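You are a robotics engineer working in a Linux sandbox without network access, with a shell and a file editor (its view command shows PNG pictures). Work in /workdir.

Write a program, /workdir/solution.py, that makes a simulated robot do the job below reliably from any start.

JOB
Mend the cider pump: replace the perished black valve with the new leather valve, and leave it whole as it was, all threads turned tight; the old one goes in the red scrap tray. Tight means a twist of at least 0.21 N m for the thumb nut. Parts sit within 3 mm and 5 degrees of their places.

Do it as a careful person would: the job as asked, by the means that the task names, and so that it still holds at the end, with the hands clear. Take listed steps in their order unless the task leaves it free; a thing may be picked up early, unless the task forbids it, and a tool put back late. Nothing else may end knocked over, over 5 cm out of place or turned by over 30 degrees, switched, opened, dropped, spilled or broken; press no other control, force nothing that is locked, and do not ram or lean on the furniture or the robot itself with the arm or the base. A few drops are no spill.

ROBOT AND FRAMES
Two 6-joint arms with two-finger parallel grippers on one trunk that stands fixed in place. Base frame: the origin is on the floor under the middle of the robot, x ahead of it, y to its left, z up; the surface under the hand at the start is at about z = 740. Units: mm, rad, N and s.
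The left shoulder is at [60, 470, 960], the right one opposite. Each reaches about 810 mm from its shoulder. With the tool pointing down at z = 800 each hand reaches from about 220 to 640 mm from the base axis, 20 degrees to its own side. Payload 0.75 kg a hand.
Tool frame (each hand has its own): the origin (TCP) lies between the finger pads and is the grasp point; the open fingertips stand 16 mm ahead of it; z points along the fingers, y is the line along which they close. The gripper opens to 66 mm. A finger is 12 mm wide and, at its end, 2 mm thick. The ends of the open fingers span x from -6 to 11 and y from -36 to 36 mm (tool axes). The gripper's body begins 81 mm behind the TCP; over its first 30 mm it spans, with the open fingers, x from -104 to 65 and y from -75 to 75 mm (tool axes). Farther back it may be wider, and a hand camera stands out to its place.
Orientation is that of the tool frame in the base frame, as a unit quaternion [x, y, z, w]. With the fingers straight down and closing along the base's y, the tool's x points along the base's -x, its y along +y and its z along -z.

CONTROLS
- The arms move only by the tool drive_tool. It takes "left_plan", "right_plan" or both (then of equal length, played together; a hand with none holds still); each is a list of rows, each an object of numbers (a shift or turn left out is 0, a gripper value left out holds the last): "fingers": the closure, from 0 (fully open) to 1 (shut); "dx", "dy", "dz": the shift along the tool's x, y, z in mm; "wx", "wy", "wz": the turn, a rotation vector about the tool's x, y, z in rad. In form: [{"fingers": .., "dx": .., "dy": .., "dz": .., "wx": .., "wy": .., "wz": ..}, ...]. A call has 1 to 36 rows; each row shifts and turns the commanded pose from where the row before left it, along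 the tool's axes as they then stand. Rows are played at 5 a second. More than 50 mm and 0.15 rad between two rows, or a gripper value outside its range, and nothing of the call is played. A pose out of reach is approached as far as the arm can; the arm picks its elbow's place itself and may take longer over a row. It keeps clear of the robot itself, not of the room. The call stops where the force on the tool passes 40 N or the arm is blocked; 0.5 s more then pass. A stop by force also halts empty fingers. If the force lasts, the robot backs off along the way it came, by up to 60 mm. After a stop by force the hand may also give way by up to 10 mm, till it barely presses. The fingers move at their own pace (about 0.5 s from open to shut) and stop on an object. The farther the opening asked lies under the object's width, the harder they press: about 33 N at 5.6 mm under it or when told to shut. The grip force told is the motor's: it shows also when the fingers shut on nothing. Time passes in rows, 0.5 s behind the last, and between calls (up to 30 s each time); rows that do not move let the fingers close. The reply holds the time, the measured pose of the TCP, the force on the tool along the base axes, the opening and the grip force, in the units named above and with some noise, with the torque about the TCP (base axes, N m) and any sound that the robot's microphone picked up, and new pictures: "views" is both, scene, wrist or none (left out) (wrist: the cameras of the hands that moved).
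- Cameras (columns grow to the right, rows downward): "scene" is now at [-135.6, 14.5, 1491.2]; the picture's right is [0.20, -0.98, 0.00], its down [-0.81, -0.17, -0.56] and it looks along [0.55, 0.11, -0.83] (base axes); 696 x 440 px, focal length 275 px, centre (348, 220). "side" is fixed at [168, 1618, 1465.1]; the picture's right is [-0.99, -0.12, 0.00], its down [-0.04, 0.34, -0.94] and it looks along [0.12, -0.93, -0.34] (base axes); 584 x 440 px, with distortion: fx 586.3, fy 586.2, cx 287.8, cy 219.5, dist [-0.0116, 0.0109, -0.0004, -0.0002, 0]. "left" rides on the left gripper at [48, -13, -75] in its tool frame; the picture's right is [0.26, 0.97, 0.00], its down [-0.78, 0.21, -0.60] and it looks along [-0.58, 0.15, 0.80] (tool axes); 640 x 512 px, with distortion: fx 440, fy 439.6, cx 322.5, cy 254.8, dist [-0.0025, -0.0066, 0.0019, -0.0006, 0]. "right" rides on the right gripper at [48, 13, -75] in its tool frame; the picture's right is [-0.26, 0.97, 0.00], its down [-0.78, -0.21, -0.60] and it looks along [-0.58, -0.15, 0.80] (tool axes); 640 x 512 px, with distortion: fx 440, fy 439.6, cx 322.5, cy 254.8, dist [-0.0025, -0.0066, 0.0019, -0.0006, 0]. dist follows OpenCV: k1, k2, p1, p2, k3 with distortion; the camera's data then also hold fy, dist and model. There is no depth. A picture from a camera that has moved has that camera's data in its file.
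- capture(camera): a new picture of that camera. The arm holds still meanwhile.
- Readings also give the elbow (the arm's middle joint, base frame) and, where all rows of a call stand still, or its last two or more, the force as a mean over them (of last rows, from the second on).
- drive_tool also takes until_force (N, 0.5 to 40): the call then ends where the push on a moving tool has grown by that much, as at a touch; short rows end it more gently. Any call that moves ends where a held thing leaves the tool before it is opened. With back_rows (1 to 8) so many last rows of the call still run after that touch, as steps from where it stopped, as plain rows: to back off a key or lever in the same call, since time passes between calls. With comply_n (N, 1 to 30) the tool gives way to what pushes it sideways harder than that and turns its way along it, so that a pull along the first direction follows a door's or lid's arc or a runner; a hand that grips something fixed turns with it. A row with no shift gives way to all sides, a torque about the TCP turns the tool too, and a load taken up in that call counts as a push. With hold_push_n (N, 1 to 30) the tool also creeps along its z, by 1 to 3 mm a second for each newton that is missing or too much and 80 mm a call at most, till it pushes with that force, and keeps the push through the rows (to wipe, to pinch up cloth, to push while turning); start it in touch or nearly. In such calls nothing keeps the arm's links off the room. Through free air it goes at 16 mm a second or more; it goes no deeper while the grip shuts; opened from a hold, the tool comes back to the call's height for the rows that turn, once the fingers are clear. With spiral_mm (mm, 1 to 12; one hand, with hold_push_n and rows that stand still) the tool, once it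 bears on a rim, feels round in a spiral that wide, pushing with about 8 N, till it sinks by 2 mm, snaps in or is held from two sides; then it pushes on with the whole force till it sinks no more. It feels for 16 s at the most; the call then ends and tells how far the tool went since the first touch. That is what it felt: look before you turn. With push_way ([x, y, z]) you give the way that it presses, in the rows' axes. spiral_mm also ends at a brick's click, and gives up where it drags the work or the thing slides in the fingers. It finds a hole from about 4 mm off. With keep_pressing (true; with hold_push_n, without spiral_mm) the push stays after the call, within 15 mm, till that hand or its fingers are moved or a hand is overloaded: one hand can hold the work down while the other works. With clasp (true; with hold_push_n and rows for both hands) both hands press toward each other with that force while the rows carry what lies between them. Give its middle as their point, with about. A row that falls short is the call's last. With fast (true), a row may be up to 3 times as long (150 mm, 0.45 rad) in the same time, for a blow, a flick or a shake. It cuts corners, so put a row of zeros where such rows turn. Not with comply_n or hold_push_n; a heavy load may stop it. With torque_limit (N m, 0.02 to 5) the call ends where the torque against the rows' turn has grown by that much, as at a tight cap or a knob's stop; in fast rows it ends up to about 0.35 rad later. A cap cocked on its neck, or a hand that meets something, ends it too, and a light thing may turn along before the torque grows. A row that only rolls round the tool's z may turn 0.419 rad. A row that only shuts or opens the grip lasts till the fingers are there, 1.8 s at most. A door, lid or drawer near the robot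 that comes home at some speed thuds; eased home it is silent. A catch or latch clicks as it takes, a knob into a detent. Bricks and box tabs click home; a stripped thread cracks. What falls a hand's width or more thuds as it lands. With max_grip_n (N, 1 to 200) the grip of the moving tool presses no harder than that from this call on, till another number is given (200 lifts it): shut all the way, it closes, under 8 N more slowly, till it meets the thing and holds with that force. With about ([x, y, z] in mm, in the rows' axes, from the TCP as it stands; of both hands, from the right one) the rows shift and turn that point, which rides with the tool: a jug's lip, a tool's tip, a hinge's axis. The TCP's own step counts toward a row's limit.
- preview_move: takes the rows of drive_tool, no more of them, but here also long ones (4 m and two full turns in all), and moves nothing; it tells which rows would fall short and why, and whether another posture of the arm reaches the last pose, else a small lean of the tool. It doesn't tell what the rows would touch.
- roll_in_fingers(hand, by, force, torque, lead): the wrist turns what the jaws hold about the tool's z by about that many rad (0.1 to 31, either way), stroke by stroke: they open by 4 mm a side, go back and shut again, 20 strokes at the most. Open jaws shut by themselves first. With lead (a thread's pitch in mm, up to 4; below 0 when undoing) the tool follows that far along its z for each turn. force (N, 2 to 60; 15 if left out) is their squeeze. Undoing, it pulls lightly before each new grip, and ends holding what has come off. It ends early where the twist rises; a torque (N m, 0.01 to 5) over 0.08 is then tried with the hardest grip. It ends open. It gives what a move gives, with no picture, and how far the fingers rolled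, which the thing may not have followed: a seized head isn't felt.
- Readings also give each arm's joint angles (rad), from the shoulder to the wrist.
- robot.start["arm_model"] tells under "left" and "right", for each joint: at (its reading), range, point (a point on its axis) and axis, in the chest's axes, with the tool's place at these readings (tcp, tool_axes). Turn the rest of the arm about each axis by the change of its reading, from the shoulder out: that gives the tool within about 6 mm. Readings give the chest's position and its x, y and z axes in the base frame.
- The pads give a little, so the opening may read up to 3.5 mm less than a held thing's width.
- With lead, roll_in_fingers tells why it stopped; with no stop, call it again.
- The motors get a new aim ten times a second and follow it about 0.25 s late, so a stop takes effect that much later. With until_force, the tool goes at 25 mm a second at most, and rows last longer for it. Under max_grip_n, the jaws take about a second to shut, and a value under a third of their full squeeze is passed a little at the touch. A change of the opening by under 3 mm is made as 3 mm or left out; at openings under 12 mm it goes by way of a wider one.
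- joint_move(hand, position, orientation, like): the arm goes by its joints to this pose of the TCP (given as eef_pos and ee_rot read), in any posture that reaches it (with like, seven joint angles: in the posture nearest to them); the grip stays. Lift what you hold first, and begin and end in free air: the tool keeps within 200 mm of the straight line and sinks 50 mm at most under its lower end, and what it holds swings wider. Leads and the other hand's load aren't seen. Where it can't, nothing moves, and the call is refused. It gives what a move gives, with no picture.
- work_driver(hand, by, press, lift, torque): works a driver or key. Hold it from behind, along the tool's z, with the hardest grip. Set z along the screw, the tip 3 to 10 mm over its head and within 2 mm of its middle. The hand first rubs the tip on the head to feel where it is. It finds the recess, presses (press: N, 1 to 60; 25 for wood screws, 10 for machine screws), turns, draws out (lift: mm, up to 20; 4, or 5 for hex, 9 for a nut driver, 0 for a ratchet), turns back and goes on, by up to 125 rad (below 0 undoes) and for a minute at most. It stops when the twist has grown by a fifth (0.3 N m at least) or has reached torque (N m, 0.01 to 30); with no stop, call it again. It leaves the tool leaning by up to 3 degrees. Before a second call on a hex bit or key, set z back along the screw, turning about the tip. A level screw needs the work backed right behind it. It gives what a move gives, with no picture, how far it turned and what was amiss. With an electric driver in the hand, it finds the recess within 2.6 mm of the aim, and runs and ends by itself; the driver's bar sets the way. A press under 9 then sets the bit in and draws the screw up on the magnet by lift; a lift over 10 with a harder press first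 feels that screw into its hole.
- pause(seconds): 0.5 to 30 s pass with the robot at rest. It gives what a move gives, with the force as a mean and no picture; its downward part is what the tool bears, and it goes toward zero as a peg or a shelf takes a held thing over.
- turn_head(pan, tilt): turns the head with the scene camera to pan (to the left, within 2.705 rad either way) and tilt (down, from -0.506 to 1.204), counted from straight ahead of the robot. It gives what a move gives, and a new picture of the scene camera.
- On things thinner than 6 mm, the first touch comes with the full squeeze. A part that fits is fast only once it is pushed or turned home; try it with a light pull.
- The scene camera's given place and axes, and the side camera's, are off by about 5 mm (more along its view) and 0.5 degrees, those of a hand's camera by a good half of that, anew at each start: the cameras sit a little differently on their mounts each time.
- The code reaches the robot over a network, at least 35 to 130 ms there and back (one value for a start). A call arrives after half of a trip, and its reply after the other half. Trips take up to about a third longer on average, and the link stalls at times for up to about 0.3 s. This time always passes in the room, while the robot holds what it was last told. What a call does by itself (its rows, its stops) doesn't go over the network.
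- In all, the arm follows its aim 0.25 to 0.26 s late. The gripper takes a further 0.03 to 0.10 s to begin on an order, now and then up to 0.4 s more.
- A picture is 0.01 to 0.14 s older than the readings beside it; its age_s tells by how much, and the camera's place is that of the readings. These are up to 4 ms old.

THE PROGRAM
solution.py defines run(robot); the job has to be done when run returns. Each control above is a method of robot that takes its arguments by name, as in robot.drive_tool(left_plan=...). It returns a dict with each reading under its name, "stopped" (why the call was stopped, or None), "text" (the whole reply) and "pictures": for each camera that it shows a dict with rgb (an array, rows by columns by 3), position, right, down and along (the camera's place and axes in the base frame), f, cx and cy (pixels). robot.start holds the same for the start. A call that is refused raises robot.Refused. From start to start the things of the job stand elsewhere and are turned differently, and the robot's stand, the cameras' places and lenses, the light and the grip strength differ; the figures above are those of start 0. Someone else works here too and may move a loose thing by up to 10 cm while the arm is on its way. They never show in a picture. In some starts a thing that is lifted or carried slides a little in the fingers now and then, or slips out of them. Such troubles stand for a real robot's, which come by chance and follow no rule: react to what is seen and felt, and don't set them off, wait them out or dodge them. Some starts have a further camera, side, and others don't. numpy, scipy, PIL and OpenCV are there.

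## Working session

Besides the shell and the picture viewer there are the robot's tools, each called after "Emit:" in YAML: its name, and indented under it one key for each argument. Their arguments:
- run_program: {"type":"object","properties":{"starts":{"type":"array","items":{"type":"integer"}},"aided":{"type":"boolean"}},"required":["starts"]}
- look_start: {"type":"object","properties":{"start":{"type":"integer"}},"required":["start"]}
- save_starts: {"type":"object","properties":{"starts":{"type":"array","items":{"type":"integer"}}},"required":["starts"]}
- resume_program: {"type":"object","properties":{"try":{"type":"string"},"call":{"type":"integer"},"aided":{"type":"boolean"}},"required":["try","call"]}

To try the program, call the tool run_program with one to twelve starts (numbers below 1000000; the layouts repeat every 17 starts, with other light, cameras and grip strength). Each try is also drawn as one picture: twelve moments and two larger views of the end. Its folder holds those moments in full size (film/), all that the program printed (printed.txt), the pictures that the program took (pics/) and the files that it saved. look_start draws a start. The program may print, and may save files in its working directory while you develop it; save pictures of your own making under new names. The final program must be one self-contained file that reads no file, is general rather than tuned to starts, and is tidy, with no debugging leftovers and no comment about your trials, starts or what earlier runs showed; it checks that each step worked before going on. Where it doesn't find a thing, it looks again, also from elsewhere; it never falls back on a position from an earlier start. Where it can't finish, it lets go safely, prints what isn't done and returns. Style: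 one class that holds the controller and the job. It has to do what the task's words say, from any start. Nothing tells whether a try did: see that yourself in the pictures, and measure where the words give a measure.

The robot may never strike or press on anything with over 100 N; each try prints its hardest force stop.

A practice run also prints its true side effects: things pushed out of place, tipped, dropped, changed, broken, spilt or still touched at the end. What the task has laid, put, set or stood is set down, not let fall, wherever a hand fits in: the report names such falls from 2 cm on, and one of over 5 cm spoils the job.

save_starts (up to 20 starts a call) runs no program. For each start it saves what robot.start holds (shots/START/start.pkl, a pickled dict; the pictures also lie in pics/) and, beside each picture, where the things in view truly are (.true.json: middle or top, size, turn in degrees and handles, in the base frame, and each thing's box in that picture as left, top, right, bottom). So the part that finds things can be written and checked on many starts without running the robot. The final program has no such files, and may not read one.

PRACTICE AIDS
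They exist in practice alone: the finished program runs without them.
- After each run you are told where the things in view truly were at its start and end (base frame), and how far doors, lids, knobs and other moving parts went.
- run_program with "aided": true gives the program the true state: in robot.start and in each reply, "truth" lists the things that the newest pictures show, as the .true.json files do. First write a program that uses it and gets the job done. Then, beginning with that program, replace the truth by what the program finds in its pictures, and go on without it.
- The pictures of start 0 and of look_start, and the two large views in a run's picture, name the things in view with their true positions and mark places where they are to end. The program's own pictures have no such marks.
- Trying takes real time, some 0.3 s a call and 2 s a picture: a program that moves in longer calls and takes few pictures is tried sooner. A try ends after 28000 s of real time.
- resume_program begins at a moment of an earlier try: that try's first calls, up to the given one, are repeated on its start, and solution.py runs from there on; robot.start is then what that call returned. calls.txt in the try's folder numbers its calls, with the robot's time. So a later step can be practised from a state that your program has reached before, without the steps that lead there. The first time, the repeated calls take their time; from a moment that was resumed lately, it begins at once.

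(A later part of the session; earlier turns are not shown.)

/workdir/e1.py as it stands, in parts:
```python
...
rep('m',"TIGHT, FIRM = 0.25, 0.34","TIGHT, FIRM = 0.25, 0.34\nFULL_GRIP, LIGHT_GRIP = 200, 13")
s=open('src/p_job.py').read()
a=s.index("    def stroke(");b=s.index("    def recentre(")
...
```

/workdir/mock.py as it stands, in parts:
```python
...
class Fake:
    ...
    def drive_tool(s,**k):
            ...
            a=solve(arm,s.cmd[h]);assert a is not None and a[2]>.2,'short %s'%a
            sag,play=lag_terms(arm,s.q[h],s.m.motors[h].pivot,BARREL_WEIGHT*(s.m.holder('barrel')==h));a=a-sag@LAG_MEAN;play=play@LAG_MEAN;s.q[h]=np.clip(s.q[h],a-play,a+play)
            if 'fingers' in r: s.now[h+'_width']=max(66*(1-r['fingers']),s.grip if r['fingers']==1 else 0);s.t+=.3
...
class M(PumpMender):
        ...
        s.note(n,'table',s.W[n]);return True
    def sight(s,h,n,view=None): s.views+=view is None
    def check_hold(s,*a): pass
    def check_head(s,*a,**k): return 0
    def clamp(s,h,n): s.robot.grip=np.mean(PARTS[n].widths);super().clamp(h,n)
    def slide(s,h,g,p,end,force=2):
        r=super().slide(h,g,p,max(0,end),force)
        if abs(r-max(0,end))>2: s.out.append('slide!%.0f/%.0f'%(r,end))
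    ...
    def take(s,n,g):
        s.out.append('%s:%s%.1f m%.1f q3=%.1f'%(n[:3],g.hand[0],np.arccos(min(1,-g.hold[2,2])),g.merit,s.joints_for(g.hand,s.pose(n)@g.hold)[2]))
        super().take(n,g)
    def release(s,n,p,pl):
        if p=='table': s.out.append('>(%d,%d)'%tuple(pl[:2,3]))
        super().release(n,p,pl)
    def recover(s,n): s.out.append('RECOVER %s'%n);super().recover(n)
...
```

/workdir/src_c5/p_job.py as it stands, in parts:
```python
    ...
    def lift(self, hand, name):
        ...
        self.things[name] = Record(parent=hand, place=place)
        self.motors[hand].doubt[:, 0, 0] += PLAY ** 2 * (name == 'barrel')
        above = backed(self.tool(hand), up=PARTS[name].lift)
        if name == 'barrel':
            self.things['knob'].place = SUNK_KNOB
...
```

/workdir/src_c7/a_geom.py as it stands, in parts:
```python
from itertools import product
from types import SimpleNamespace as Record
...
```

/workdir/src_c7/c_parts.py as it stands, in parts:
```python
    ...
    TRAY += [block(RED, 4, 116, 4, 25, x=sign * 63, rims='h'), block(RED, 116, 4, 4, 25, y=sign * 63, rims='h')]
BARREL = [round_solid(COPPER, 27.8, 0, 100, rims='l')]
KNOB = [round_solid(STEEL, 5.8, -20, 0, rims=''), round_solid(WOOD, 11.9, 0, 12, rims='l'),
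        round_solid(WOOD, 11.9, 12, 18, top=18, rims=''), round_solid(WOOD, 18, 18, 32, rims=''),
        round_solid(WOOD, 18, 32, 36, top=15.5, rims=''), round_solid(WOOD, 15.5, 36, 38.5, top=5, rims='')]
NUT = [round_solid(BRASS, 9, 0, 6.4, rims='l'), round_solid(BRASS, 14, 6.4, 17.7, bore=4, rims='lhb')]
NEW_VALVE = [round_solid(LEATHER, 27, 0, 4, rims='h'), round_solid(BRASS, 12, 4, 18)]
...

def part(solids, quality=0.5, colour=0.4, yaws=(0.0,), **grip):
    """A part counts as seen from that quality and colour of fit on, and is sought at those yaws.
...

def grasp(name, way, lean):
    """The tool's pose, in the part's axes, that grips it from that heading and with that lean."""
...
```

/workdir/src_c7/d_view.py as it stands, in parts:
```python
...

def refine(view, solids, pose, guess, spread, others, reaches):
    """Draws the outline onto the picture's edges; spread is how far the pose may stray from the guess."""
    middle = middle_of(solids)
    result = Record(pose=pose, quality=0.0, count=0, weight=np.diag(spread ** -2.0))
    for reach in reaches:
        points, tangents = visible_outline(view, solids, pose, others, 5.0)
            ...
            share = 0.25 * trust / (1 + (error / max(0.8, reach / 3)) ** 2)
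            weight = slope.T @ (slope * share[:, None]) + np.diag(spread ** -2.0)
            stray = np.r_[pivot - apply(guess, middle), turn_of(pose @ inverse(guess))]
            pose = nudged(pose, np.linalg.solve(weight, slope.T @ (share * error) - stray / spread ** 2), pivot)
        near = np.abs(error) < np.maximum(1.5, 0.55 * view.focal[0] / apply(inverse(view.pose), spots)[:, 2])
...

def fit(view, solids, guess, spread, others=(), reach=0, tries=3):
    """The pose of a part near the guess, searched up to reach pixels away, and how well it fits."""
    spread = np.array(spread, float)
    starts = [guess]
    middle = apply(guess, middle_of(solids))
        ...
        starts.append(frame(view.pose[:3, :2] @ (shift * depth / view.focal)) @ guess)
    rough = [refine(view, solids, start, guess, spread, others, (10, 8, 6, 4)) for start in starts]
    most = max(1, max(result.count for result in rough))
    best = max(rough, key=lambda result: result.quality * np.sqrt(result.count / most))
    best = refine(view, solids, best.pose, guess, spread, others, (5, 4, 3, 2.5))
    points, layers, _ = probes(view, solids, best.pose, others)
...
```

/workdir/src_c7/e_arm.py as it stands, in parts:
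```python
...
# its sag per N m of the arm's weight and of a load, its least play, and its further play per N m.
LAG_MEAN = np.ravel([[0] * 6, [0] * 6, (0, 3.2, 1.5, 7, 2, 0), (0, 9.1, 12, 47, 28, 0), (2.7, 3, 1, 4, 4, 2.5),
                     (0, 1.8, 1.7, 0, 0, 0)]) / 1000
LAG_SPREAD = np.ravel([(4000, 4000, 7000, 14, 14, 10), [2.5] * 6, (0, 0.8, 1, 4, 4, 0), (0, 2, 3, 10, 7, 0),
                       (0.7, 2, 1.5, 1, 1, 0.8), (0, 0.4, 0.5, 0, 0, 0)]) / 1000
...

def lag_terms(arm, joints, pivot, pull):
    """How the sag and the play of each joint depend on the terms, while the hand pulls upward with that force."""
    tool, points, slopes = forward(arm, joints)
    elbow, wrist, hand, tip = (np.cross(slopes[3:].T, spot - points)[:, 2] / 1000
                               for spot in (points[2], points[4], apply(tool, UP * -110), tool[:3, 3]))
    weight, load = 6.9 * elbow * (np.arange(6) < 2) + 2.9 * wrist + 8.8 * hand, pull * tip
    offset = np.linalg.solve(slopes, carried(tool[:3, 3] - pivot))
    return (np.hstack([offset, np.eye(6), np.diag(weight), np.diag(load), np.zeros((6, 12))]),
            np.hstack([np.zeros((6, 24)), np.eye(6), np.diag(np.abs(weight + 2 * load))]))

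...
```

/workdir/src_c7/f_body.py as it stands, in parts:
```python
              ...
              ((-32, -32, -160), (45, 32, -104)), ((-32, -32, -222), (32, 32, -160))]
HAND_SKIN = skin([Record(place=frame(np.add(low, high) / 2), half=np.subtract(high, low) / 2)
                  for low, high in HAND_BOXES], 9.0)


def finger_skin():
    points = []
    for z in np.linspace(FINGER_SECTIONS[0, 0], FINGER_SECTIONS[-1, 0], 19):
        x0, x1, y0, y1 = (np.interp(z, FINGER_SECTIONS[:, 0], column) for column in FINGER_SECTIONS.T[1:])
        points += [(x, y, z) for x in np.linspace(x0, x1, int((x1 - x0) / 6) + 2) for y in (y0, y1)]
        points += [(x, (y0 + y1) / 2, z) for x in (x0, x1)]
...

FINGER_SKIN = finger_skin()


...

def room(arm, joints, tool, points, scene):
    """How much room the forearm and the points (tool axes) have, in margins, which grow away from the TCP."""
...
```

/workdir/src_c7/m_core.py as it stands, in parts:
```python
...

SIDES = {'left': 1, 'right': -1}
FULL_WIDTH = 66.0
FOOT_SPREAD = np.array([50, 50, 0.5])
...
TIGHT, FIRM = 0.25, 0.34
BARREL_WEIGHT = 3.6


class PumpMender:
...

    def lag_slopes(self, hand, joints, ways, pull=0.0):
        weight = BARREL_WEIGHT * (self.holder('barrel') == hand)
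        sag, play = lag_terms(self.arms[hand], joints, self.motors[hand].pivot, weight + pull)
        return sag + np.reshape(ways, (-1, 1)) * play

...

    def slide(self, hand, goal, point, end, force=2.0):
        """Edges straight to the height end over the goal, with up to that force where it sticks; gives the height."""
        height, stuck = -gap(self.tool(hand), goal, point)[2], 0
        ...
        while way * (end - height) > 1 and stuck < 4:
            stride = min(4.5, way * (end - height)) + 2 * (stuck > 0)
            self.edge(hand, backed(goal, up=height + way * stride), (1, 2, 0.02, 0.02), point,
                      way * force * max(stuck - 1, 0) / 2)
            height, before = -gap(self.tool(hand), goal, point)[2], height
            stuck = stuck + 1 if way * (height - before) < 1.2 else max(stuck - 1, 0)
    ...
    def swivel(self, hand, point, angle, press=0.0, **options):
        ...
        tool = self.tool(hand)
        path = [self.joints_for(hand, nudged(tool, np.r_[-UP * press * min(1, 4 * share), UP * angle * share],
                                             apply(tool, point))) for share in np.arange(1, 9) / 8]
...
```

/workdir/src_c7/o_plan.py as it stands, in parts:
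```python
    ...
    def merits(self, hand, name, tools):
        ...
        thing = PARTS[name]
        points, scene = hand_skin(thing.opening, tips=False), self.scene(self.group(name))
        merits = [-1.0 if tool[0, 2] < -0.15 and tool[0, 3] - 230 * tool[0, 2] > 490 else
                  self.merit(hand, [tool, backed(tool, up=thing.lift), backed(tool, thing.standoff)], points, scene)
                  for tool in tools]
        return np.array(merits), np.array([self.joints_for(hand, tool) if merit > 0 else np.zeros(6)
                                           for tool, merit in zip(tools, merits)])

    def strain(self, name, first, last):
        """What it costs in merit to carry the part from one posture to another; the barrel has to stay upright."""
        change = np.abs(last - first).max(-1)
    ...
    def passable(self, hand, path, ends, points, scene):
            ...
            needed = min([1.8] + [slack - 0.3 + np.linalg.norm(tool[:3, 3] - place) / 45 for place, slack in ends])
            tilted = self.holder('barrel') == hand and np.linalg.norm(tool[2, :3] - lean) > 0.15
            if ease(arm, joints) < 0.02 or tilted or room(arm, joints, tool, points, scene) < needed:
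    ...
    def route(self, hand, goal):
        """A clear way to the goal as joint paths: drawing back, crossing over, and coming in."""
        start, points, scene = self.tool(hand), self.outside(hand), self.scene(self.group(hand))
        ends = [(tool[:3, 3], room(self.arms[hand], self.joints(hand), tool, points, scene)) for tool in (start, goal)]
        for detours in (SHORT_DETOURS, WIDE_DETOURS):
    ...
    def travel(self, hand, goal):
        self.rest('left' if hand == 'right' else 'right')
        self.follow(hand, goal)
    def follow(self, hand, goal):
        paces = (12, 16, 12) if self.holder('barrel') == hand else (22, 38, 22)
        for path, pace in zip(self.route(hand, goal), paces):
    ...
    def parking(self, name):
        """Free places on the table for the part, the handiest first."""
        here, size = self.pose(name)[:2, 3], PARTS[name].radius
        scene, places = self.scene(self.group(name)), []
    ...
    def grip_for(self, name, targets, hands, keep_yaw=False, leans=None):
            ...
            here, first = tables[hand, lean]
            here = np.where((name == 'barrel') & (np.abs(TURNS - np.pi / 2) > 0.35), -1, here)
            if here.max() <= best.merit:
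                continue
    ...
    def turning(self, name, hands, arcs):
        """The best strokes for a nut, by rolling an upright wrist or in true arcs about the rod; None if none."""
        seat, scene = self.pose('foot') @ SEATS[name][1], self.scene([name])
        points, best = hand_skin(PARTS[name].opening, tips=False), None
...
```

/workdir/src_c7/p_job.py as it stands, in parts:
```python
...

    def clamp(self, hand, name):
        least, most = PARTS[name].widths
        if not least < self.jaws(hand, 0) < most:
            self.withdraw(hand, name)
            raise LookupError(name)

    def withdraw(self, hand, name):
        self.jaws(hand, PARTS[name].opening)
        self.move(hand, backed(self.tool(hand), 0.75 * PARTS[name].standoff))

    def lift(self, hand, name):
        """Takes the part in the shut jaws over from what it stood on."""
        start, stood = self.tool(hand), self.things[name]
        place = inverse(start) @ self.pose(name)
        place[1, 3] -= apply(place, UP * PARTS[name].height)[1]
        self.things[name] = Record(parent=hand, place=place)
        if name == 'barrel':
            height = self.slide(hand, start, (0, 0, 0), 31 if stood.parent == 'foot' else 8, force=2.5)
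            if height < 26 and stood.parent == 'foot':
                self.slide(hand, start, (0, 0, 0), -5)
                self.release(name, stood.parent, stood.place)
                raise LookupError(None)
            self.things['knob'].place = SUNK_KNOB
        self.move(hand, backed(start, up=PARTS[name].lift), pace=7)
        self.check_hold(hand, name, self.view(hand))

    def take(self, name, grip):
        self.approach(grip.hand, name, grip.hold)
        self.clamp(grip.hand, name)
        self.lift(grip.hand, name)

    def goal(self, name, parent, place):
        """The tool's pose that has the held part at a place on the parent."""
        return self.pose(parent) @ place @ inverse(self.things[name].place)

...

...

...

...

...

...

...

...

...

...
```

View /workdir/v/m1.png

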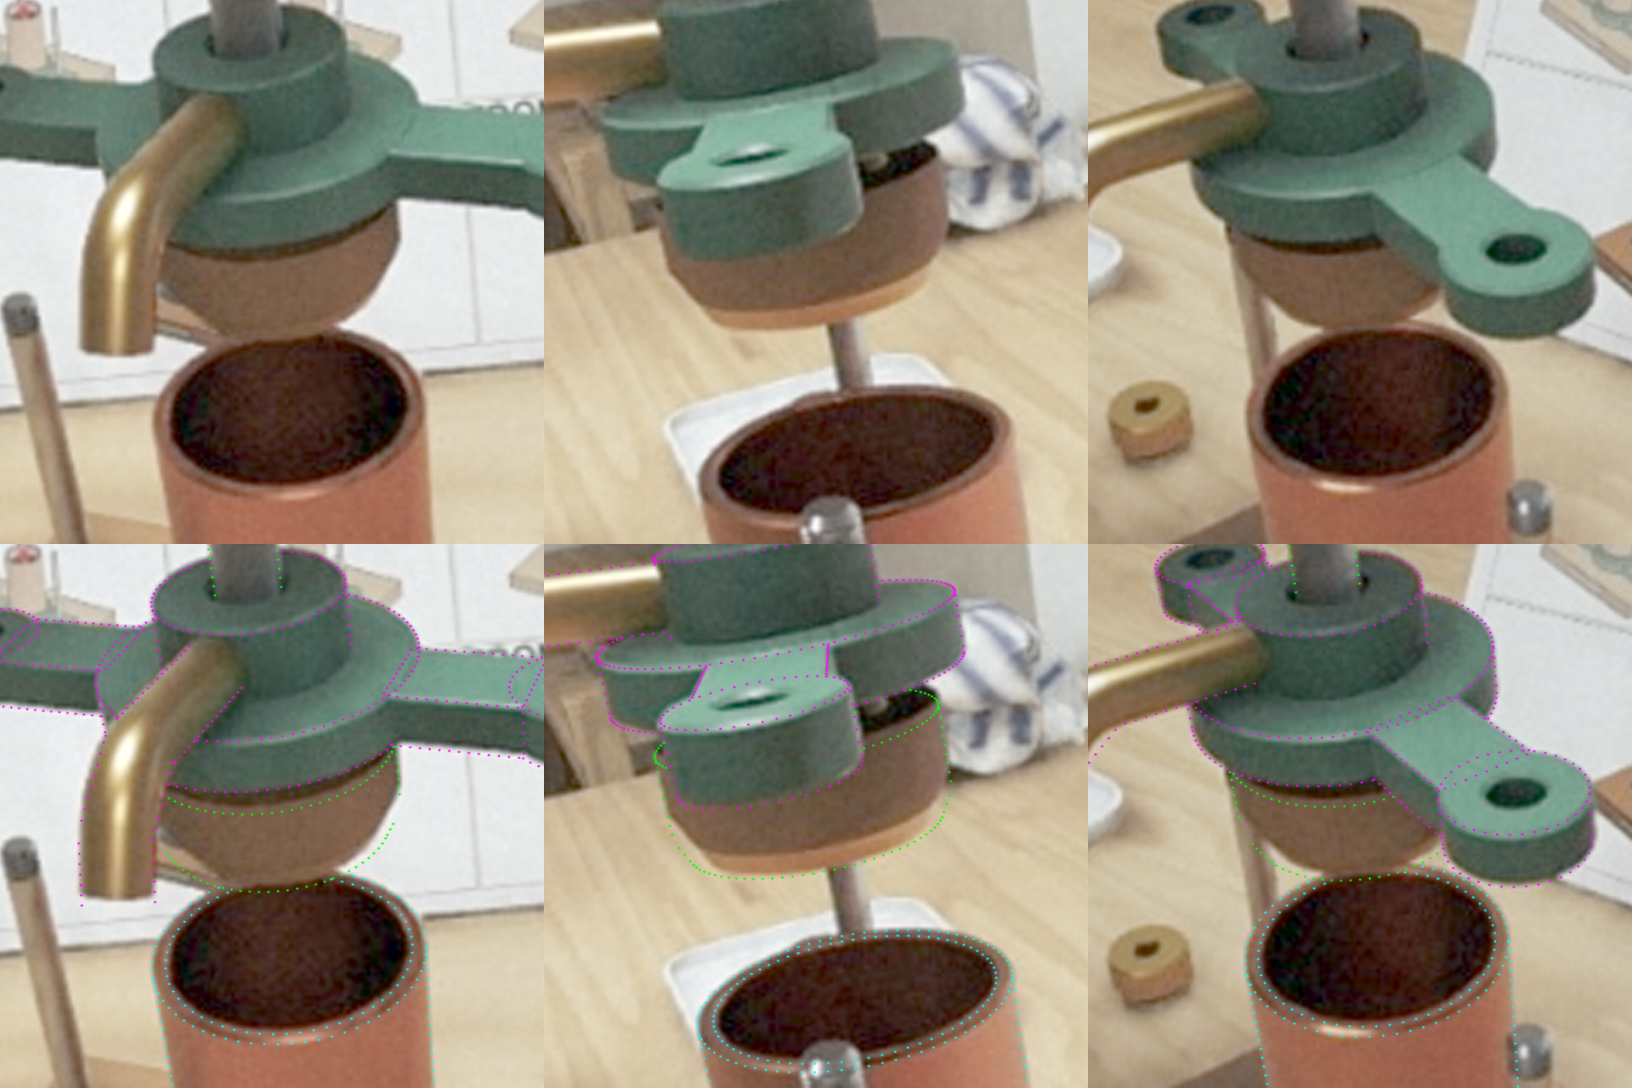

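```bash
cd /workdir
cat > e2.py <<'E'
from rep import rep
# ---- parts
rep('c',"""BARREL = [round_solid(COPPER, 27.8, 0, 100, rims='l')]
KNOB = [round_solid(STEEL, 5.8, -20, 0, rims=''), round_solid(WOOD, 11.9, 0, 12, rims='l'),
        round_solid(WOOD, 11.9, 12, 18, top=18, rims=''), round_solid(WOOD, 18, 18, 32, rims=''),
        round_solid(WOOD, 18, 32, 36, top=15.5, rims=''), round_solid(WOOD, 15.5, 36, 38.5, top=5, rims='')]
""","""BARREL = [round_solid(COPPER, 27.8, 0, 100, bore=24.3, rims='lhb')]
PLUNGER = [round_solid(OTHER, 19.8, 0, 13, top=23.3, rims='l'), round_solid(OTHER, 23.3, 13, 20.5, rims='h'),
           round_solid(STEEL, 5.8, 20.5, 113, rims=''), round_solid(WOOD, 11.9, 113, 125, rims='l'),
           round_solid(WOOD, 11.9, 125, 131, top=18, rims=''), round_solid(WOOD, 18, 131, 145, rims=''),
           round_solid(WOOD, 18, 145, 149, top=15.5, rims=''), round_solid(WOOD, 15.5, 149, 151.5, top=5, rims='')]
""")
s=open('src/c_parts.py').read()
s=s[:s.index('def part(')]+'''def part(solids, quality=0.5, colour=0.4, yaws=(0.0,), weight=0.0, **grip):
    """A part counts as seen from that quality and colour of fit on, and is sought at those yaws.

    It is gripped with the pad point (tool axes) on its axis at height, from jaws opened to opening, which then
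    read within widths. The tool has one of the leans, comes in from the standoff, and frees the part by a lift.
    On the way to its seat it passes gates: from one height over the seat to another, in line with a part."""
    points = skin(solids, 9.0)
    return Record(solids=solids, skin=points, radius=np.hypot(*points.T[:2]).max(), top=points[:, 2].max(),
                  quality=quality, colour=colour, yaws=yaws, weight=weight, **grip)


NUT_GRIP = dict(pad=(0, 0, 8), height=12, opening=38, widths=(22, 30), leans=(0, 0.2, 0.4, 0.55), lift=20,
                standoff=32)
VALVE_GRIP = dict(pad=(2, 0, 12), height=13, opening=40, widths=(18, 27), leans=(0.6, 0.75, 0.9, 0.3, 0), lift=32,
                  standoff=50, gates=[(15, -4, 'foot')])
NUTS, TALL = ('first nut', 'second nut'), ('barrel', 'plunger')
PARTS = {
    'foot': part(FOOT, colour=0.3, yaws=np.arange(-12, 0) * np.pi / 12),
    'tray': part(TRAY, quality=0.45, yaws=np.arange(6) * np.pi / 12),
    'head': part(HEAD, colour=0.0, weight=2.8), 'dish': part(DISH),
    'plunger': part(PLUNGER, colour=0.0, yaws=np.arange(24) * np.pi / 12, weight=3.0, pad=(0, 0, 5), height=138,
                    opening=56, widths=(30, 40), leans=(1.0, 0.75, 1.25), lift=100, standoff=45,
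                    gates=[(68, 52, 'foot')]),
    'barrel': part(BARREL, colour=0.2, weight=5.2, pad=(2, 0, 5), height=85, opening=66, widths=(50, 58),
                   leans=(0.9, 0.65, 1.15), lift=42, standoff=55, gates=[(32, 14, 'guard'), (11, -4, 'foot')]),
    'guard': part(GUARD, quality=0.6, yaws=np.arange(4) * np.pi / 8, pad=(2, 0, 6), height=23.5, opening=58,
                  widths=(39, 48), leans=(0.6, 0.75, 0.9), lift=30, standoff=50, gates=[(18, -4, 'foot')]),
    'old valve': part(OLD_VALVE, quality=0.3, **VALVE_GRIP),
    'new valve': part(NEW_VALVE, quality=0.6, colour=0.3, **VALVE_GRIP),
    **{name: part(NUT, quality=0.55, colour=0.2, **NUT_GRIP) for name in NUTS}}

# Where each part belongs, in the foot's axes.
SEATS = {'old valve': frame((0, 0, 42)), 'guard': frame((0, 0, 46)), 'barrel': frame((0, 0, 46)),
         'plunger': frame((0, 0, 73)), 'head': frame((0, 0, 146)),
         NUTS[0]: frame((-ROD_X, 0, 156)), NUTS[1]: frame((ROD_X, 0, 156))}
HEAD_ON_PISTON = frame((0, 0, 26))
TRAY_FLOOR = frame((0, 0, 4))


'''+s[s.index('def grasp('):]
open('src/c_parts.py','w').write(s)
# ---- fitting with a prior matrix
rep('d','''def refine(view, solids, pose, guess, spread, others, reaches):
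    """Draws the outline onto the picture's edges; spread is how far the pose may stray from the guess."""
    middle = middle_of(solids)
    result = Record(pose=pose, quality=0.0, count=0, weight=np.diag(spread ** -2.0))
''','''def firmness(aside, up, tilt, yaw):
    """The weight of a guess from which a pose may stray by so much."""
    return np.diag(np.array([aside, aside, up, tilt, tilt, yaw]) ** -2.0)


def refine(view, solids, pose, guess, prior, others, reaches):
    """Draws the outline onto the picture's edges; prior is the weight of the guess."""
    middle = middle_of(solids)
    result = Record(pose=pose, quality=0.0, count=0, weight=prior)
''')
rep('d',"+ np.diag(spread ** -2.0)\n","+ prior\n")
rep('d',"- stray / spread ** 2)","- prior @ stray)")
rep('d',"def fit(view, solids, guess, spread,","def fit(view, solids, guess, prior,")
rep('d',"    spread = np.array(spread, float)\n    starts","    starts")
rep('d',"start, guess, spread, others","start, guess, prior, others")
rep('d',"best.pose, guess, spread, others","best.pose, guess, prior, others")
# ---- lag in real newtons
rep('e',"(0, 9.1, 12, 47, 28, 0)","(0, 3, 3.9, 15.4, 9.2, 0)")
rep('e',"(0, 2, 3, 10, 7, 0)","(0, 0.7, 1, 3.3, 2.3, 0)")
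rep('e','''def lag_terms(arm, joints, pivot, pull):
    """How the sag and the play of each joint depend on the terms, while the hand pulls upward with that force."""
    tool, points, slopes = forward(arm, joints)
    elbow, wrist, hand, tip = (np.cross(slopes[3:].T, spot - points)[:, 2] / 1000
                               for spot in (points[2], points[4], apply(tool, UP * -110), tool[:3, 3]))
    weight, load = 6.9 * elbow * (np.arange(6) < 2) + 2.9 * wrist + 8.8 * hand, pull * tip
''','''def torques(arm, joints, pull):
    """What each joint bears of the arm's own weight, and of an upward pull of the hand with that force."""
    tool, points, slopes = forward(arm, joints)
    elbow, wrist, hand, tip = (np.cross(slopes[3:].T, spot - points)[:, 2] / 1000
                               for spot in (points[2], points[4], apply(tool, UP * -110), tool[:3, 3]))
    return 6.9 * elbow * (np.arange(6) < 2) + 2.9 * wrist + 8.8 * hand, pull * tip


def reserve(arm, joints, pull):
    """How much more torque (N m) the shoulder could give while the hand pulls upward with that force."""
    weight, load = torques(arm, joints, pull)
    return 10.3 - abs(weight[1] + 0.77 * load[1])


def lag_terms(arm, joints, pivot, pull):
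    """How the sag and the play of each joint depend on the terms, while the hand pulls upward with that force."""
    tool, _, slopes = forward(arm, joints)
    weight, load = torques(arm, joints, pull)
''')
rep('e',"np.abs(weight + 2 * load)","np.abs(weight + 0.66 * load)")
# ---- the other arm as a solid
rep('f','''HAND_SKIN = skin([Record(place=frame(np.add(low, high) / 2), half=np.subtract(high, low) / 2)
                  for low, high in HAND_BOXES], 9.0)


def finger_skin():
    points = []
    for z in np.linspace(FINGER_SECTIONS[0, 0], FINGER_SECTIONS[-1, 0], 19):
        x0, x1, y0, y1 = (np.interp(z, FINGER_SECTIONS[:, 0], column) for column in FINGER_SECTIONS.T[1:])
''','''

def box(low, high, girth=0.0):
    return Record(stuff=OTHER, place=frame(np.add(low, high) / 2), half=np.abs(np.subtract(high, low)) / 2 + girth)


def finger_section(z):
    return [np.interp(z, FINGER_SECTIONS[:, 0], column) for column in FINGER_SECTIONS.T[1:]]


def finger_skin():
    points = []
    for z in np.linspace(FINGER_SECTIONS[0, 0], FINGER_SECTIONS[-1, 0], 19):
        x0, x1, y0, y1 = finger_section(z)
''')
rep('f','''FINGER_SKIN = finger_skin()
''','''HAND_SKIN, FINGER_SKIN = skin([box(low, high) for low, high in HAND_BOXES], 9.0), finger_skin()
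''')
rep('f','''def room(arm''','''def limb(arm, joints, width, girth):
    """The hand and forearm as a thing in the tool's axes, grown by the girth."""
    tool, points, _ = forward(arm, joints)
    solids = [box(low, high, girth) for low, high in HAND_BOXES]
    solids.append(pipe(OTHER, 36 + girth, *apply(inverse(tool), points[[4, 2]])))
    for side, (low, high) in product((-1, 1), ((-76, -40), (-40, -20), (-20, -7), (-7, 5), (5, 16))):
        x0, x1, y0, y1 = finger_section(0.7 * low + 0.3 * high)
        solids.append(box(*finger_points([(x0, y0, low), (x1, y1, high)], width, side), girth))
    return Record(solids=solids, radius=np.inf, top=np.inf)


def room(arm''')
# ---- core
rep('m',"SIDES = {'left': 1, 'right': -1}\n","SIDES, PARTNER = {'left': 1, 'right': -1}, {'left': 'right', 'right': 'left'}\n")
rep('m',"BARREL_WEIGHT = 3.6\n","")
rep('m',"""        weight = BARREL_WEIGHT * (self.holder('barrel') == hand)
        sag, play = lag_terms(self.arms[hand], joints, self.motors[hand].pivot, weight + pull)
""","""        sag, play = lag_terms(self.arms[hand], joints, self.motors[hand].pivot, self.load(hand) + pull)
""")
rep('m','''    def lag_slopes(self''','''    def load(self, hand):
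        return sum(PARTS[name].weight for name in self.group(hand)[1:])

    def lag_slopes(self''')
rep('m','''    def slide(self, hand, goal, point, end, force=2.0):
        """Edges straight to the height end over the goal, with up to that force where it sticks; gives the height."""''',
'''    def slide(self, hand, goal, point, end, stride=5.0):
        """Edges straight to the height end over the goal, pressing a little where it sticks; gives the height."""''')
rep('m','''            stride = min(4.5, way * (end - height)) + 2 * (stuck > 0)
            self.edge(hand, backed(goal, up=height + way * stride), (1, 2, 0.02, 0.02), point,
                      way * force * max(stuck - 1, 0) / 2)
''','''            step = min(stride, way * (end - height)) + 2 * (stuck > 0)
            self.edge(hand, backed(goal, up=height + way * step), (1, 2, 0.02, 0.02), point,
                      way * 2.0 * max(stuck - 1, 0))
''')
rep('m',"-UP * press * min(1, 4 * share)","-UP * press * min(0.5, 2 * share)")
E
python3 e2.py
cat > src/n_world.py <<'E'

    # ------------------------------------------------------------ where the parts are

    def pose(self, name):
        if name == 'table':
            return np.eye(4)
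        if name in SIDES:
            return self.tool(name)
        return self.pose(self.things[name].parent) @ self.things[name].place

    def note(self, name, parent, pose):
        self.things[name] = Record(parent=parent, place=inverse(self.pose(parent)) @ pose)

    def group(self, name):
        """The part or hand, with all that rests on it."""
        return [name] + [member for child, thing in self.things.items() if thing.parent == name
                         for member in self.group(child)]

    def holder(self, name):
        return next((hand for hand in SIDES if name in self.group(hand)), None)

    def held(self, hand):
        return (self.group(hand) + [None])[1]

    def scene(self, without=()):
        return [(PARTS[name], self.pose(name)) for name in self.things if name not in without]

    def partner(self, hand, girth):
        """The other arm, as a scene."""
        other = PARTNER[hand]
        return [(limb(self.arms[other], self.joints(other), self.width(other), girth), self.tool(other))]

    def shape(self, name):
        """The names and solids of what is fitted to a picture together with the part."""
        names = [member for member in self.group(name) if member in (name, 'barrel', 'head')]
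        back = inverse(self.pose(name))
        return names, [solid for member in names for solid in placed(PARTS[member].solids, back @ self.pose(member))]

    # ------------------------------------------------------------ looking

    def calibrate_cameras(self):
        for hand in SIDES:
            picture = self.now['pictures'][hand]
            self.mounts[hand], _ = calibrate(picture, inverse(self.read(hand)) @ camera_pose(picture), self.width(hand))

    def view(self, hand):
        picture = self.robot.capture(camera=hand)['pictures'][hand]
        view = make_view(picture, self.tool(hand) @ self.mounts[hand])
        mask_fingers(view, self.mounts[hand], self.width(hand))
        view.hiding = [] if self.motors[PARTNER[hand]].resting else self.partner(hand, 1.5)
        return view

    def match(self, view, name, guesses, prior, reach):
        """The best fit of a part near one of the guesses; None if the picture doesn't show it there."""
        names, solids = self.shape(name)
        others = [(thing.solids, pose) for thing, pose in self.scene(names + ['dish']) + view.hiding]
        fits = [fit(view, solids, guess, prior, others, reach) for guess in guesses]
        colour = PARTS[name].colour * (1 if len(guesses) > 1 else 0.4)
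        fits = [seen for seen in fits if seen.quality >= PARTS[name].quality and seen.colour >= colour
                and seen.count >= (90 if name == 'foot' else 18)]
        return max(fits, key=lambda seen: seen.quality + seen.colour / 2, default=None)

    def discover(self, view, name):
        """Searches the whole picture for a part that stands on the table, and notes it if it is there."""
        guesses = scan(view, self.shape(name)[1], PARTS[name].yaws, 4)
        seen = self.match(view, name, guesses, firmness(25, 20, 0.08, 0.2 if len(PARTS[name].yaws) > 1 else 0.001), 24)
        if seen is None or abs(seen.pose[2, 3] - TABLE) > 50:
            return False
        x, y, z = seen.pose[:3, 3]
        if name == 'foot':
            self.belief[self.slots['foot']] = x, y, heading(seen.pose[:3, 0])
            self.doubt[self.slots['foot'], self.slots['foot']] += np.diag(FOOT_SPREAD ** 2)
            z = TABLE
        self.note(name, 'table', standing(x, y, z, heading(seen.pose[:3, 0])))
        return True

    def fix(self, hand, view):
        """Learns from the picture how the hand stands to the pump; tells whether it shows the pump."""
        for reach in (21, 75):
            seen = self.match(view, 'foot', [self.pose('foot')], firmness(25, 25, 0.1, 0.1), reach)
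            if seen is not None:
                self.learn(hand, seen, middle_of(self.shape('foot')[1]))
                view.pose = self.pose('foot') @ inverse(seen.pose) @ view.pose
                return True
        return False

    def sight(self, hand, name):
        """Looks at a part that is not in the hand and notes where it stands; gives the view."""
        view, parent = self.view(hand), self.things[name].parent
        if name in self.group('foot'):
            if not self.fix(hand, view) and name not in TALL:
                raise LookupError('foot')
            if name in ('foot', 'old valve', *NUTS):
                return view
        yaw = 0.1 if len(PARTS[name].yaws) > 1 else 0.001
        for reach in (30,) if parent == 'foot' else (24, 90):
            prior = firmness(3, 1, 0.005, yaw) if parent == 'foot' else firmness(15, 8, 0.02, yaw)
            seen = self.match(view, name, [self.pose(name)], prior, reach)
            if seen is not None:
                self.note(name, parent, standing(*seen.pose[:3, 3], heading(seen.pose[:3, 0])))
                return view
        raise LookupError('foot' if parent == 'foot' and name in TALL else name)

    def holds(self, hand, name):
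        least, most = PARTS[name].widths
        return least < self.width(hand) < most

    def check_hold(self, hand, name):
        """Makes sure that the part is still in the fingers, and notes how it sits there."""
        if not self.holds(hand, name):
            raise LookupError(name)
        seen = self.match(self.view(hand), name, [self.pose(name)], firmness(2.5, 4, 0.02, 0.001), 30)
        if seen is not None:
            self.note(name, hand, seen.pose)

    def facing(self, hand, target, way, lean, distance):
        """The tool's pose at which its camera sees the target between the jaws."""
        axes, mount = aimed(way, lean), self.mounts[hand]
        return frame(target - axes @ (mount[:3, :3] @ unit((0, -0.08, 1)) * distance + mount[:3, 3]), axes)

    def open_up(self, hand):
        if self.width(hand) < FULL_WIDTH - 3:
            self.jaws(hand, FULL_WIDTH)

    def gaze(self, hand, target, distance):
        """Brings the camera of an empty hand to that distance from the target, if it can."""
        self.open_up(hand)
        for lean, share in product((0.0, 0.25, 0.5), (0.5, 0, 1)):
            tool = self.facing(hand, target, share * heading(target - self.arms[hand].shoulder), lean, distance)
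            if self.merit(hand, [tool], self.outside(hand), self.scene()) > 0.95:
                self.travel(hand, tool)
                return True
        return False

    def seek(self, name):
        """Looks over the table, beginning where the part was last thought to be, till it is found."""
        last = self.pose(name)[:2, 3]
        spots = sorted(LOOKOUTS, key=lambda spot: np.linalg.norm(spot - last))
        for distance, (x, y) in product((450, 370), [last] + spots):
            hand = 'left' if y >= 0 else 'right'
            if self.gaze(hand, np.array([x, y, TABLE + 50]), distance):
                if self.discover(self.view(hand), name) and self.confirm(name):
                    return
        raise RuntimeError(f'I cannot find the {name}')

    def confirm(self, name):
        """Has a second, nearer look at a part that seems to have been found."""
        middle = self.pose(name)[:3, 3] + UP * PARTS[name].top / 2
        hand = 'left' if middle[1] >= 0 else 'right'
        try:
            self.gaze(hand, middle, 330 if name == 'foot' else 280)
            self.sight(hand, name)
        except LookupError:
            return False
        return True

    def vantages(self, hand, name):
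        """Two poses from which the hand sees the part in the other hand, from well apart; the nearer one first."""
        pose, points, found = self.pose(name), self.outside(hand), []
        target = np.r_[pose[:2, 3], np.clip(pose[2, 3], TABLE + 70, TABLE + 150)]
        scene, spots = self.scene() + self.partner(hand, 50), apply(pose, PARTS[name].skin)
        hiding = [(thing.solids, place) for thing, place in self.scene(self.group(name)) + self.partner(hand, 1.5)]
        for way, lean, distance in product(np.arange(-8, 9) * 0.22, (0.2, 0.45), (255, 310)):
            tool = self.facing(hand, target, way, lean, distance)
            eye = apply(tool, self.mounts[hand][:3, 3])
            if eye[0] < target[0] + 50 and self.merit(hand, [tool], points, scene) > 0.95:
                found.append((np.mean(cast(hiding, eye, spots - eye)[0] > 1) / distance, way, tool))
        if not found:
            raise RuntimeError(f'the {hand} hand cannot watch the {name}')
        pair = max(product(found, found), key=lambda pair: pair[0][0] * pair[1][0] * np.interp(
            abs(pair[0][1] - pair[1][1]), (0, 0.9, 1.6, 3.0), (0.05, 1, 0.9, 0.05)))
        return sorted((tool for _, _, tool in pair), key=lambda tool: np.linalg.norm(tool - self.tool(hand)))

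    def inspect(self, name):
        """Has the other hand look from two sides at the part held over the pump, and notes how it truly hangs."""
        hand, shown = self.holder(name), 0
        watcher, prior = PARTNER[hand], firmness(3, 3, 0.025, 0.08 if len(PARTS[name].yaws) > 1 else 0.001)
        self.open_up(watcher)
        for tool in self.vantages(watcher, name):
            if np.linalg.norm(tool - self.tool(watcher)) > 15:
                self.follow(watcher, tool)
            seen = self.match(self.sight(watcher, 'foot'), name, [self.pose(name)], prior, 24)
            if seen is not None:
                self.note(name, hand, seen.pose)
                prior, shown = seen.weight, shown + 1
        if not shown or not self.holds(hand, name):
            raise LookupError(name)

    def rise(self, name, place):
        """How high the other hand sees the held part's lower rim over its place; of the plunger, the head counts."""
        member = self.group(name)[-1]
        home = self.pose('foot') @ place @ inverse(self.pose(name)) @ self.pose(member)
        view = self.sight(PARTNER[self.holder(name)], 'foot')
        seen = self.match(view, member, [self.pose(member)], firmness(1.2, 6, 0.03, 0.03), 24)
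        offset = inverse(home) @ (self.pose(member) if seen is None else seen.pose)
        return offset[2, 3] + PARTS[member].radius * np.linalg.norm(offset[2, :2])
E
cat > e3.py <<'E'
from rep import rep
rep('o','''        points, scene = hand_skin(thing.opening, tips=False), self.scene(self.group(name))
''','''        points, scene = hand_skin(thing.opening, tips=False), self.scene(self.group(name))
        weight = thing.weight + PARTS['head'].weight * (name == 'plunger')
''')
rep('o','''        return np.array(merits), np.array([self.joints_for(hand, tool) if merit > 0 else np.zeros(6)
                                           for tool, merit in zip(tools, merits)])
''','''        postures = [self.joints_for(hand, tool) if merit > 0 else np.zeros(6) for tool, merit in zip(tools, merits)]
        if weight:
            merits = np.minimum(merits, [reserve(self.arms[hand], joints, weight) for joints in postures])
        return np.array(merits), np.array(postures)
''')
rep('o',"the barrel has to stay upright","a tall one has to stay upright")
rep('o',"(name == 'barrel')\n\n    def best_turn","(name in TALL)\n\n    def best_turn")
rep('o',"self.holder('barrel') == hand and np.linalg","self.held(hand) in TALL and np.linalg")
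rep('o',"""        start, points, scene = self.tool(hand), self.outside(hand), self.scene(self.group(hand))
""","""        start, points = self.tool(hand), self.outside(hand)
        scene = self.scene(self.group(hand)) + self.partner(hand, 40)
""")
rep('o',"self.rest('left' if hand == 'right' else 'right')","self.rest(PARTNER[hand])")
rep('o',"(12, 16, 12) if self.holder('barrel') == hand else","(14, 22, 14) if self.held(hand) in TALL else")
rep('o',"self.pose(name)[:2, 3], PARTS[name].radius","self.pose(name)[:2, 3], PARTS['head' if name == 'plunger' else name].radius")
rep('o',"            if name == 'barrel':\n                cost","            if name in TALL:\n                cost")
rep('o',"""            here = np.where((name == 'barrel') & (np.abs(TURNS - np.pi / 2) > 0.35), -1, here)
""","")
rep('o',"SEATS[name][1], self","SEATS[name], self")
s=open('src/p_job.py').read()
a=s.index("    def clamp(");b=s.index("    def park(")
s=s[:a]+'''    def clamp(self, hand, name):
        self.jaws(hand, 0)
        if not self.holds(hand, name):
            self.withdraw(hand, name)
            raise LookupError('foot' if self.things[name].parent == 'foot' else name)

    def withdraw(self, hand, name):
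        self.jaws(hand, PARTS[name].opening)
        self.move(hand, backed(self.tool(hand), 0.75 * PARTS[name].standoff))

    def lift(self, hand, name):
        """Takes the part in the shut jaws over from what it stood on; the piston brings the head along."""
        start, stood = self.tool(hand), self.things[name]
        place = inverse(start) @ self.pose(name)
        place[1, 3] -= apply(place, UP * PARTS[name].height)[1]
        self.things[name] = Record(parent=hand, place=place)
        if name == 'plunger':
            self.things['head'] = Record(parent=name, place=HEAD_ON_PISTON)
        height = PARTS[name].lift if stood.parent == 'foot' else 22
        if self.slide(hand, start, self.point(name), height, stride=11) < height - 8:
            self.slide(hand, start, self.point(name), -4)
            self.release(name, stood.parent, stood.place, hand)
            raise LookupError(None)
        self.check_hold(hand, name)

    def take(self, name, grip):
        self.approach(grip.hand, name, grip.hold)
        self.clamp(grip.hand, name)
        self.lift(grip.hand, name)

    def goal(self, name, parent, place):
        """The tool's pose that has the held part at a place on the parent."""
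        return self.pose(parent) @ place @ inverse(self.things[name].place)

    def point(self, name):
        """The bottom middle of the held part, in the tool's axes."""
        return self.things[name].place[:3, 3]

    def bring(self, name, parent, place, turns):
        """Carries the held part to just over its place, at the best of the turns; gives the place so turned."""
        hand = self.holder(name)
        for _ in range(4):
            chosen, merit = self.best_turn(name, parent, place, turns)
            if merit < 0.15:
                raise LookupError(None)
            planned = self.goal(name, parent, chosen)
            self.travel(hand, backed(planned, up=PARTS[name].lift if parent == 'foot' else 32))
            self.check_hold(hand, name)
            if parent == 'foot':
                self.inspect(name)
            if np.linalg.norm(gap(planned, self.goal(name, parent, chosen), self.point(name))[:3]) < 12:
                return chosen
        raise LookupError(parent)

    def release(self, name, parent, place, watcher):
        hand, pose, target = self.holder(name), self.pose(name), self.pose(parent) @ place
        self.note(name, parent, standing(*pose[:2, 3], target[2, 3], heading(pose[:3, 0])))
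        if name == 'plunger' and parent == 'foot':
            self.things['head'] = Record(parent=parent, place=SEATS['head'])
        self.relax(hand)
        self.withdraw(hand, name)
        self.sight(watcher, name)

    def put(self, name, parent, place):
        """Sets the held part down on the table or in the tray."""
        hand, place = self.holder(name), self.bring(name, parent, place, TURNS)
        goal = self.goal(name, parent, place)
        self.move(hand, backed(goal, up=10), pace=7)
        self.settle(hand, backed(goal, up=10), (5, 4, 0.025, 0.06), self.point(name), tries=3)
        if self.slide(hand, goal, self.point(name), -14) > 9:
            raise LookupError(None)
        self.release(name, parent, place, hand)

    def pass_gate(self, name, place, gate):
        """Lowers the held part through a narrow place, lifting it and looking anew where it doesn't go."""
        hand, (above, below, guide) = self.holder(name), gate
        for attempt in range(7):
            aside = (inverse(self.pose('foot')) @ self.pose(guide))[:3, 3] * (1, 1, 0)
            goal = self.goal(name, 'foot', frame(aside + level(2.4 * attempt) * 0.8 * (attempt > 1)) @ place)
            self.slide(hand, goal, self.point(name), above + 2, stride=10)
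            self.settle(hand, backed(goal, up=above), (0.8, 2.2, 0.015, 0.015), self.point(name), tries=6)
            height = self.slide(hand, goal, self.point(name), below)
            if max(height, self.rise(name, place)) < (above + below) / 2:
                return
            self.slide(hand, goal, self.point(name), above + 10, stride=10)
            self.inspect(name)
        self.slide(hand, self.goal(name, 'foot', place), self.point(name), PARTS[name].lift, stride=11)
        raise LookupError(None)

    def insert(self, name, place, turns):
        """Sets the held part in its seat, under the eye of the other hand."""
        hand, place = self.holder(name), self.bring(name, 'foot', place, turns)
        for gate in PARTS[name].gates:
            self.pass_gate(name, place, gate)
        if name == 'plunger':
            self.slide(hand, self.goal(name, 'foot', place), self.point(name), -6, stride=12)
        self.release(name, 'foot', place, PARTNER[hand])

    def persist(self, step, *arguments):
        """Tries a step until it says that it is done, setting right what goes amiss on the way."""
        amiss = []
        for _ in range(8):
            try:
                while amiss:
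                    self.recover(amiss[-1])
                    amiss.pop()
                if step(*arguments):
                    return
            except LookupError as trouble:
                amiss = [name for name in amiss if name != trouble.args[0]] + [trouble.args[0]]
        raise RuntimeError(f'it went wrong too often with the {arguments[0]}')

    def free_hands(self):
        """Sets down what is still held, and draws empty hands straight back from what they may be close to."""
        for hand in sorted(SIDES, key=lambda hand: self.held(hand) is not None):
            name, tool = self.held(hand), self.tool(hand)
            if name and self.holds(hand, name):
                self.set_aside(name)
            elif not self.motors[hand].resting:
                if name:
                    self.note(name, 'table', standing(*self.pose(name)[:2, 3], TABLE))
                self.glide(hand, self.straight(hand, tool, backed(tool, 35)) or [self.joints(hand)], 12)

    def recover(self, name):
        """Frees the hands, and looks for a part that was not where it should be."""
        self.free_hands()
        if name:
            self.seek(name)

    def set_aside(self, name):
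        for enough, spot in product((0.85, 0.4), self.parking(name)):
            if self.best_turn(name, 'table', spot, TURNS)[1] > enough:
                return self.put(name, 'table', spot)
        raise RuntimeError(f'there is no room for the {name}')

'''+s[b:]
a=s.index("    def install(");b=s.index("    # ------------------------------------------------------------ the nuts")
s=s[:a]+'''    def scrap(self, name):
        """Lays a part in the tray; tells whether it lies well inside."""
        self.fetch(name, self.pose('tray') @ TRAY_FLOOR, self.own_hands(name))
        self.put(name, 'tray', TRAY_FLOOR)
        self.confirm('tray')
        self.sight('left' if self.pose('tray')[1, 3] >= 0 else 'right', name)
        return np.abs(self.things[name].place[:2, 3]).max() < 30

    def install(self, name, place, within):
        """Brings a part to its place on the foot; tells whether it stands within so many mm of it."""
        keep_yaw = len(PARTS[name].yaws) > 1
        self.fetch(name, self.pose('foot') @ place, self.own_hands(name), keep_yaw)
        self.insert(name, place, [0.0] if keep_yaw else TURNS)
        return np.linalg.norm(self.things[name].place[:2, 3] - place[:2, 3]) < within

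'''+s[b:]
s=s.replace("SEATS[name][1]","SEATS[name]").replace("pull=2.5","pull=6.0").replace("press=1.5","press=3.0")
s=s.replace('''            self.move(hand, backed(self.goal(name, 'foot', place), up=6), pace=8)
            for _ in range(2):
                self.review(hand, name, 'foot')
                self.settle(hand, backed(self.goal(name, 'foot', place), up=4), (0.7, 1.8, 0.03, 0.06), self.point(name))
            self.slide(hand, self.goal(name, 'foot', place), self.point(name), -5)
''','''            goal = self.goal(name, 'foot', place)
            self.move(hand, backed(goal, up=6), pace=8)
            self.settle(hand, backed(goal, up=4), (0.7, 1.8, 0.03, 0.06), self.point(name))
            self.slide(hand, goal, self.point(name), -5)
''').replace('''                self.withdraw(hand, name)
                return True
        raise LookupError(None)
''','''                self.withdraw(hand, name)
                return True
            self.move(hand, backed(goal, up=14), pace=20)
            self.inspect(name)
        raise LookupError(None)
''')
s=s.replace('''        for name, (parent, place) in SEATS.items():
            self.things[name] = Record(parent=parent, place=place.copy())''','''        for name, place in SEATS.items():
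            self.things[name] = Record(parent='foot', place=place.copy())''')
a=s.index("    def steps(");b=s.index("    def mend(")
s=s[:a]+'''    def steps(self):
        return ([('find the parts', lambda _: self.survey(), 'search')]
                + [(f'take off the {nut}', self.unscrew, nut) for nut in NUTS]
                + [('lift out the plunger with the head', self.park, 'plunger'),
                   ('lift off the barrel', self.park, 'barrel'),
                   ('take out the valve guard', self.park, 'guard'),
                   ('lay the old valve in the scrap tray', self.scrap, 'old valve'),
                   ('seat the new valve', self.install, 'new valve', SEATS['old valve'], 2.7),
                   ('put back the valve guard', self.install, 'guard', SEATS['guard'], 2.5),
                   ('put back the barrel', self.install, 'barrel', SEATS['barrel'], 3),
                   ('put back the plunger with the head', self.install, 'plunger', SEATS['plunger'], 5)]
                + [(f'start the {nut} on its rod', self.start_thread, nut) for nut in NUTS[::-1]]
                + [(f'tighten the {nut}', self.tighten, nut) for nut in NUTS])

    def let_go(self):
        """Sets down whatever is still held, and takes the hands clear."""
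        for action in (self.free_hands, *(partial(self.rest, hand) for hand in SIDES)):
            try:
                action()
            except (LookupError, RuntimeError, self.robot.Refused) as trouble:
                print(f'A hand could not be cleared: {trouble}')

'''+s[b:]
open('src/p_job.py','w').write(s)
rep('a',"from itertools","from functools import partial\nfrom itertools")
# mock
rep('mock.py',"BARREL_WEIGHT*(s.m.holder('barrel')==h)","s.m.load(h)")
rep('mock.py',"""    def sight(s,h,n,view=None): s.views+=view is None
    def check_hold(s,*a): pass
    def check_head(s,*a,**k): return 0
""","""    def sight(s,h,n): s.views+=1
    def match(s,v,n,g,p,r): return Record(pose=g[0],weight=p)
    def vantages(s,h,n):
        r=super().vantages(h,n);s.out.append('eye%.1f'%abs(heading(r[0][:3,1])-heading(r[1][:3,1])));return r
""")
rep('mock.py',"""    def slide(s,h,g,p,end,force=2):
        r=super().slide(h,g,p,max(0,end),force)""","""    def slide(s,h,g,p,end,stride=5):
        r=super().slide(h,g,p,max(0,end),stride)""")
rep('mock.py',"def release(s,n,p,pl):","def release(s,n,p,pl,w):")
rep('mock.py',"super().release(n,p,pl)","super().release(n,p,pl,w)")
rep('mock.py',"s.out.append('%s:%s%.1f m%.1f q3=%.1f'%(n[:3],g.hand[0],np.arccos(min(1,-g.hold[2,2])),g.merit,s.joints_for(g.hand,s.pose(n)@g.hold)[2]))","s.out.append('%s:%s%.1f m%.1f'%(n[:3],g.hand[0],np.arccos(min(1,-g.hold[2,2])),g.merit))")
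E
python3 e3.py; export OMP_NUM_THREADS=1; (python3 mock.py 0 1 > v/a.txt 2>&1 &  python3 mock.py 3 16 > v/b.txt 2>&1; wait); cat v/a.txt v/b.txt
```

```text
0 [391.  52.] -109 FAIL put back the plunger with the head: RuntimeError('the right hand cannot watch the plunger') sim 646 cpu 60 views 76 roll 1.2/0.00 >(445,240) >(445,-320) plu:l1.0 m1.0 >(285,280) bar:l0.9 m1.0 >(285,440) gua:l0.8 m1.0 >(285,160) old:r0.8 m1.0 new:l0.6 m1.0 eye5.8 slide!-2/-4 gua:l0.8 m1.0 eye5.8 bar:l0.9 m1.0 eye0.9 plu:l1.0 m1.0
1 [463.  55.] -62 OK sim 1518 cpu 66 views 185 roll 1.2/0.00 >(413,200) >(381,-200) plu:l1.0 m1.0 >(285,440) bar:l0.9 m0.9 >(285,240) gua:l0.8 m1.0 >(349,200) old:r0.6 m1.0 new:l0.6 m1.0 eye6.1 gua:l0.8 m1.0 eye0.0 bar:l0.9 m0.9 eye5.4 plu:l1.0 m1.0 eye0.0 sec:r0.4 m1.0 eye1.1 fir:l0.0 m1.0 eye0.9
3 [403. -72.] -61 FAIL put back the plunger with the head: RuntimeError('the left hand cannot watch the plunger') sim 692 cpu 71 views 82 rolr 1.2/0.00 >(285,-200) >(445,-440) plu:r1.0 m1.0 >(285,-440) bar:r0.9 m1.0 >(285,-320) gua:r0.9 m0.9 >(285,120) old:r0.6 m1.0 new:l0.6 m1.0 >(381,120) new:r0.6 m0.7 eye0.7 gua:r0.9 m0.9 eye0.4 bar:r0.9 m1.0 eye0.4 plu:r1.0 m1.0
16 [309.  69.] -130 OK sim 1116 cpu 69 views 107 roll 1.2/0.00 >(445,200) >(349,-200) plu:r1.2 m1.0 >(285,-360) bar:r1.2 m1.0 >(413,-440) gua:l0.9 m1.0 >(349,280) old:r0.6 m1.0 new:l0.6 m1.0 eye5.4 gua:l0.9 m1.0 eye5.8 bar:r1.2 m1.0 eye0.9 plu:r1.2 m1.0 eye0.9 sec:r0.0 m1.0 eye0.2 fir:l0.0 m1.0 eye0.2
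```

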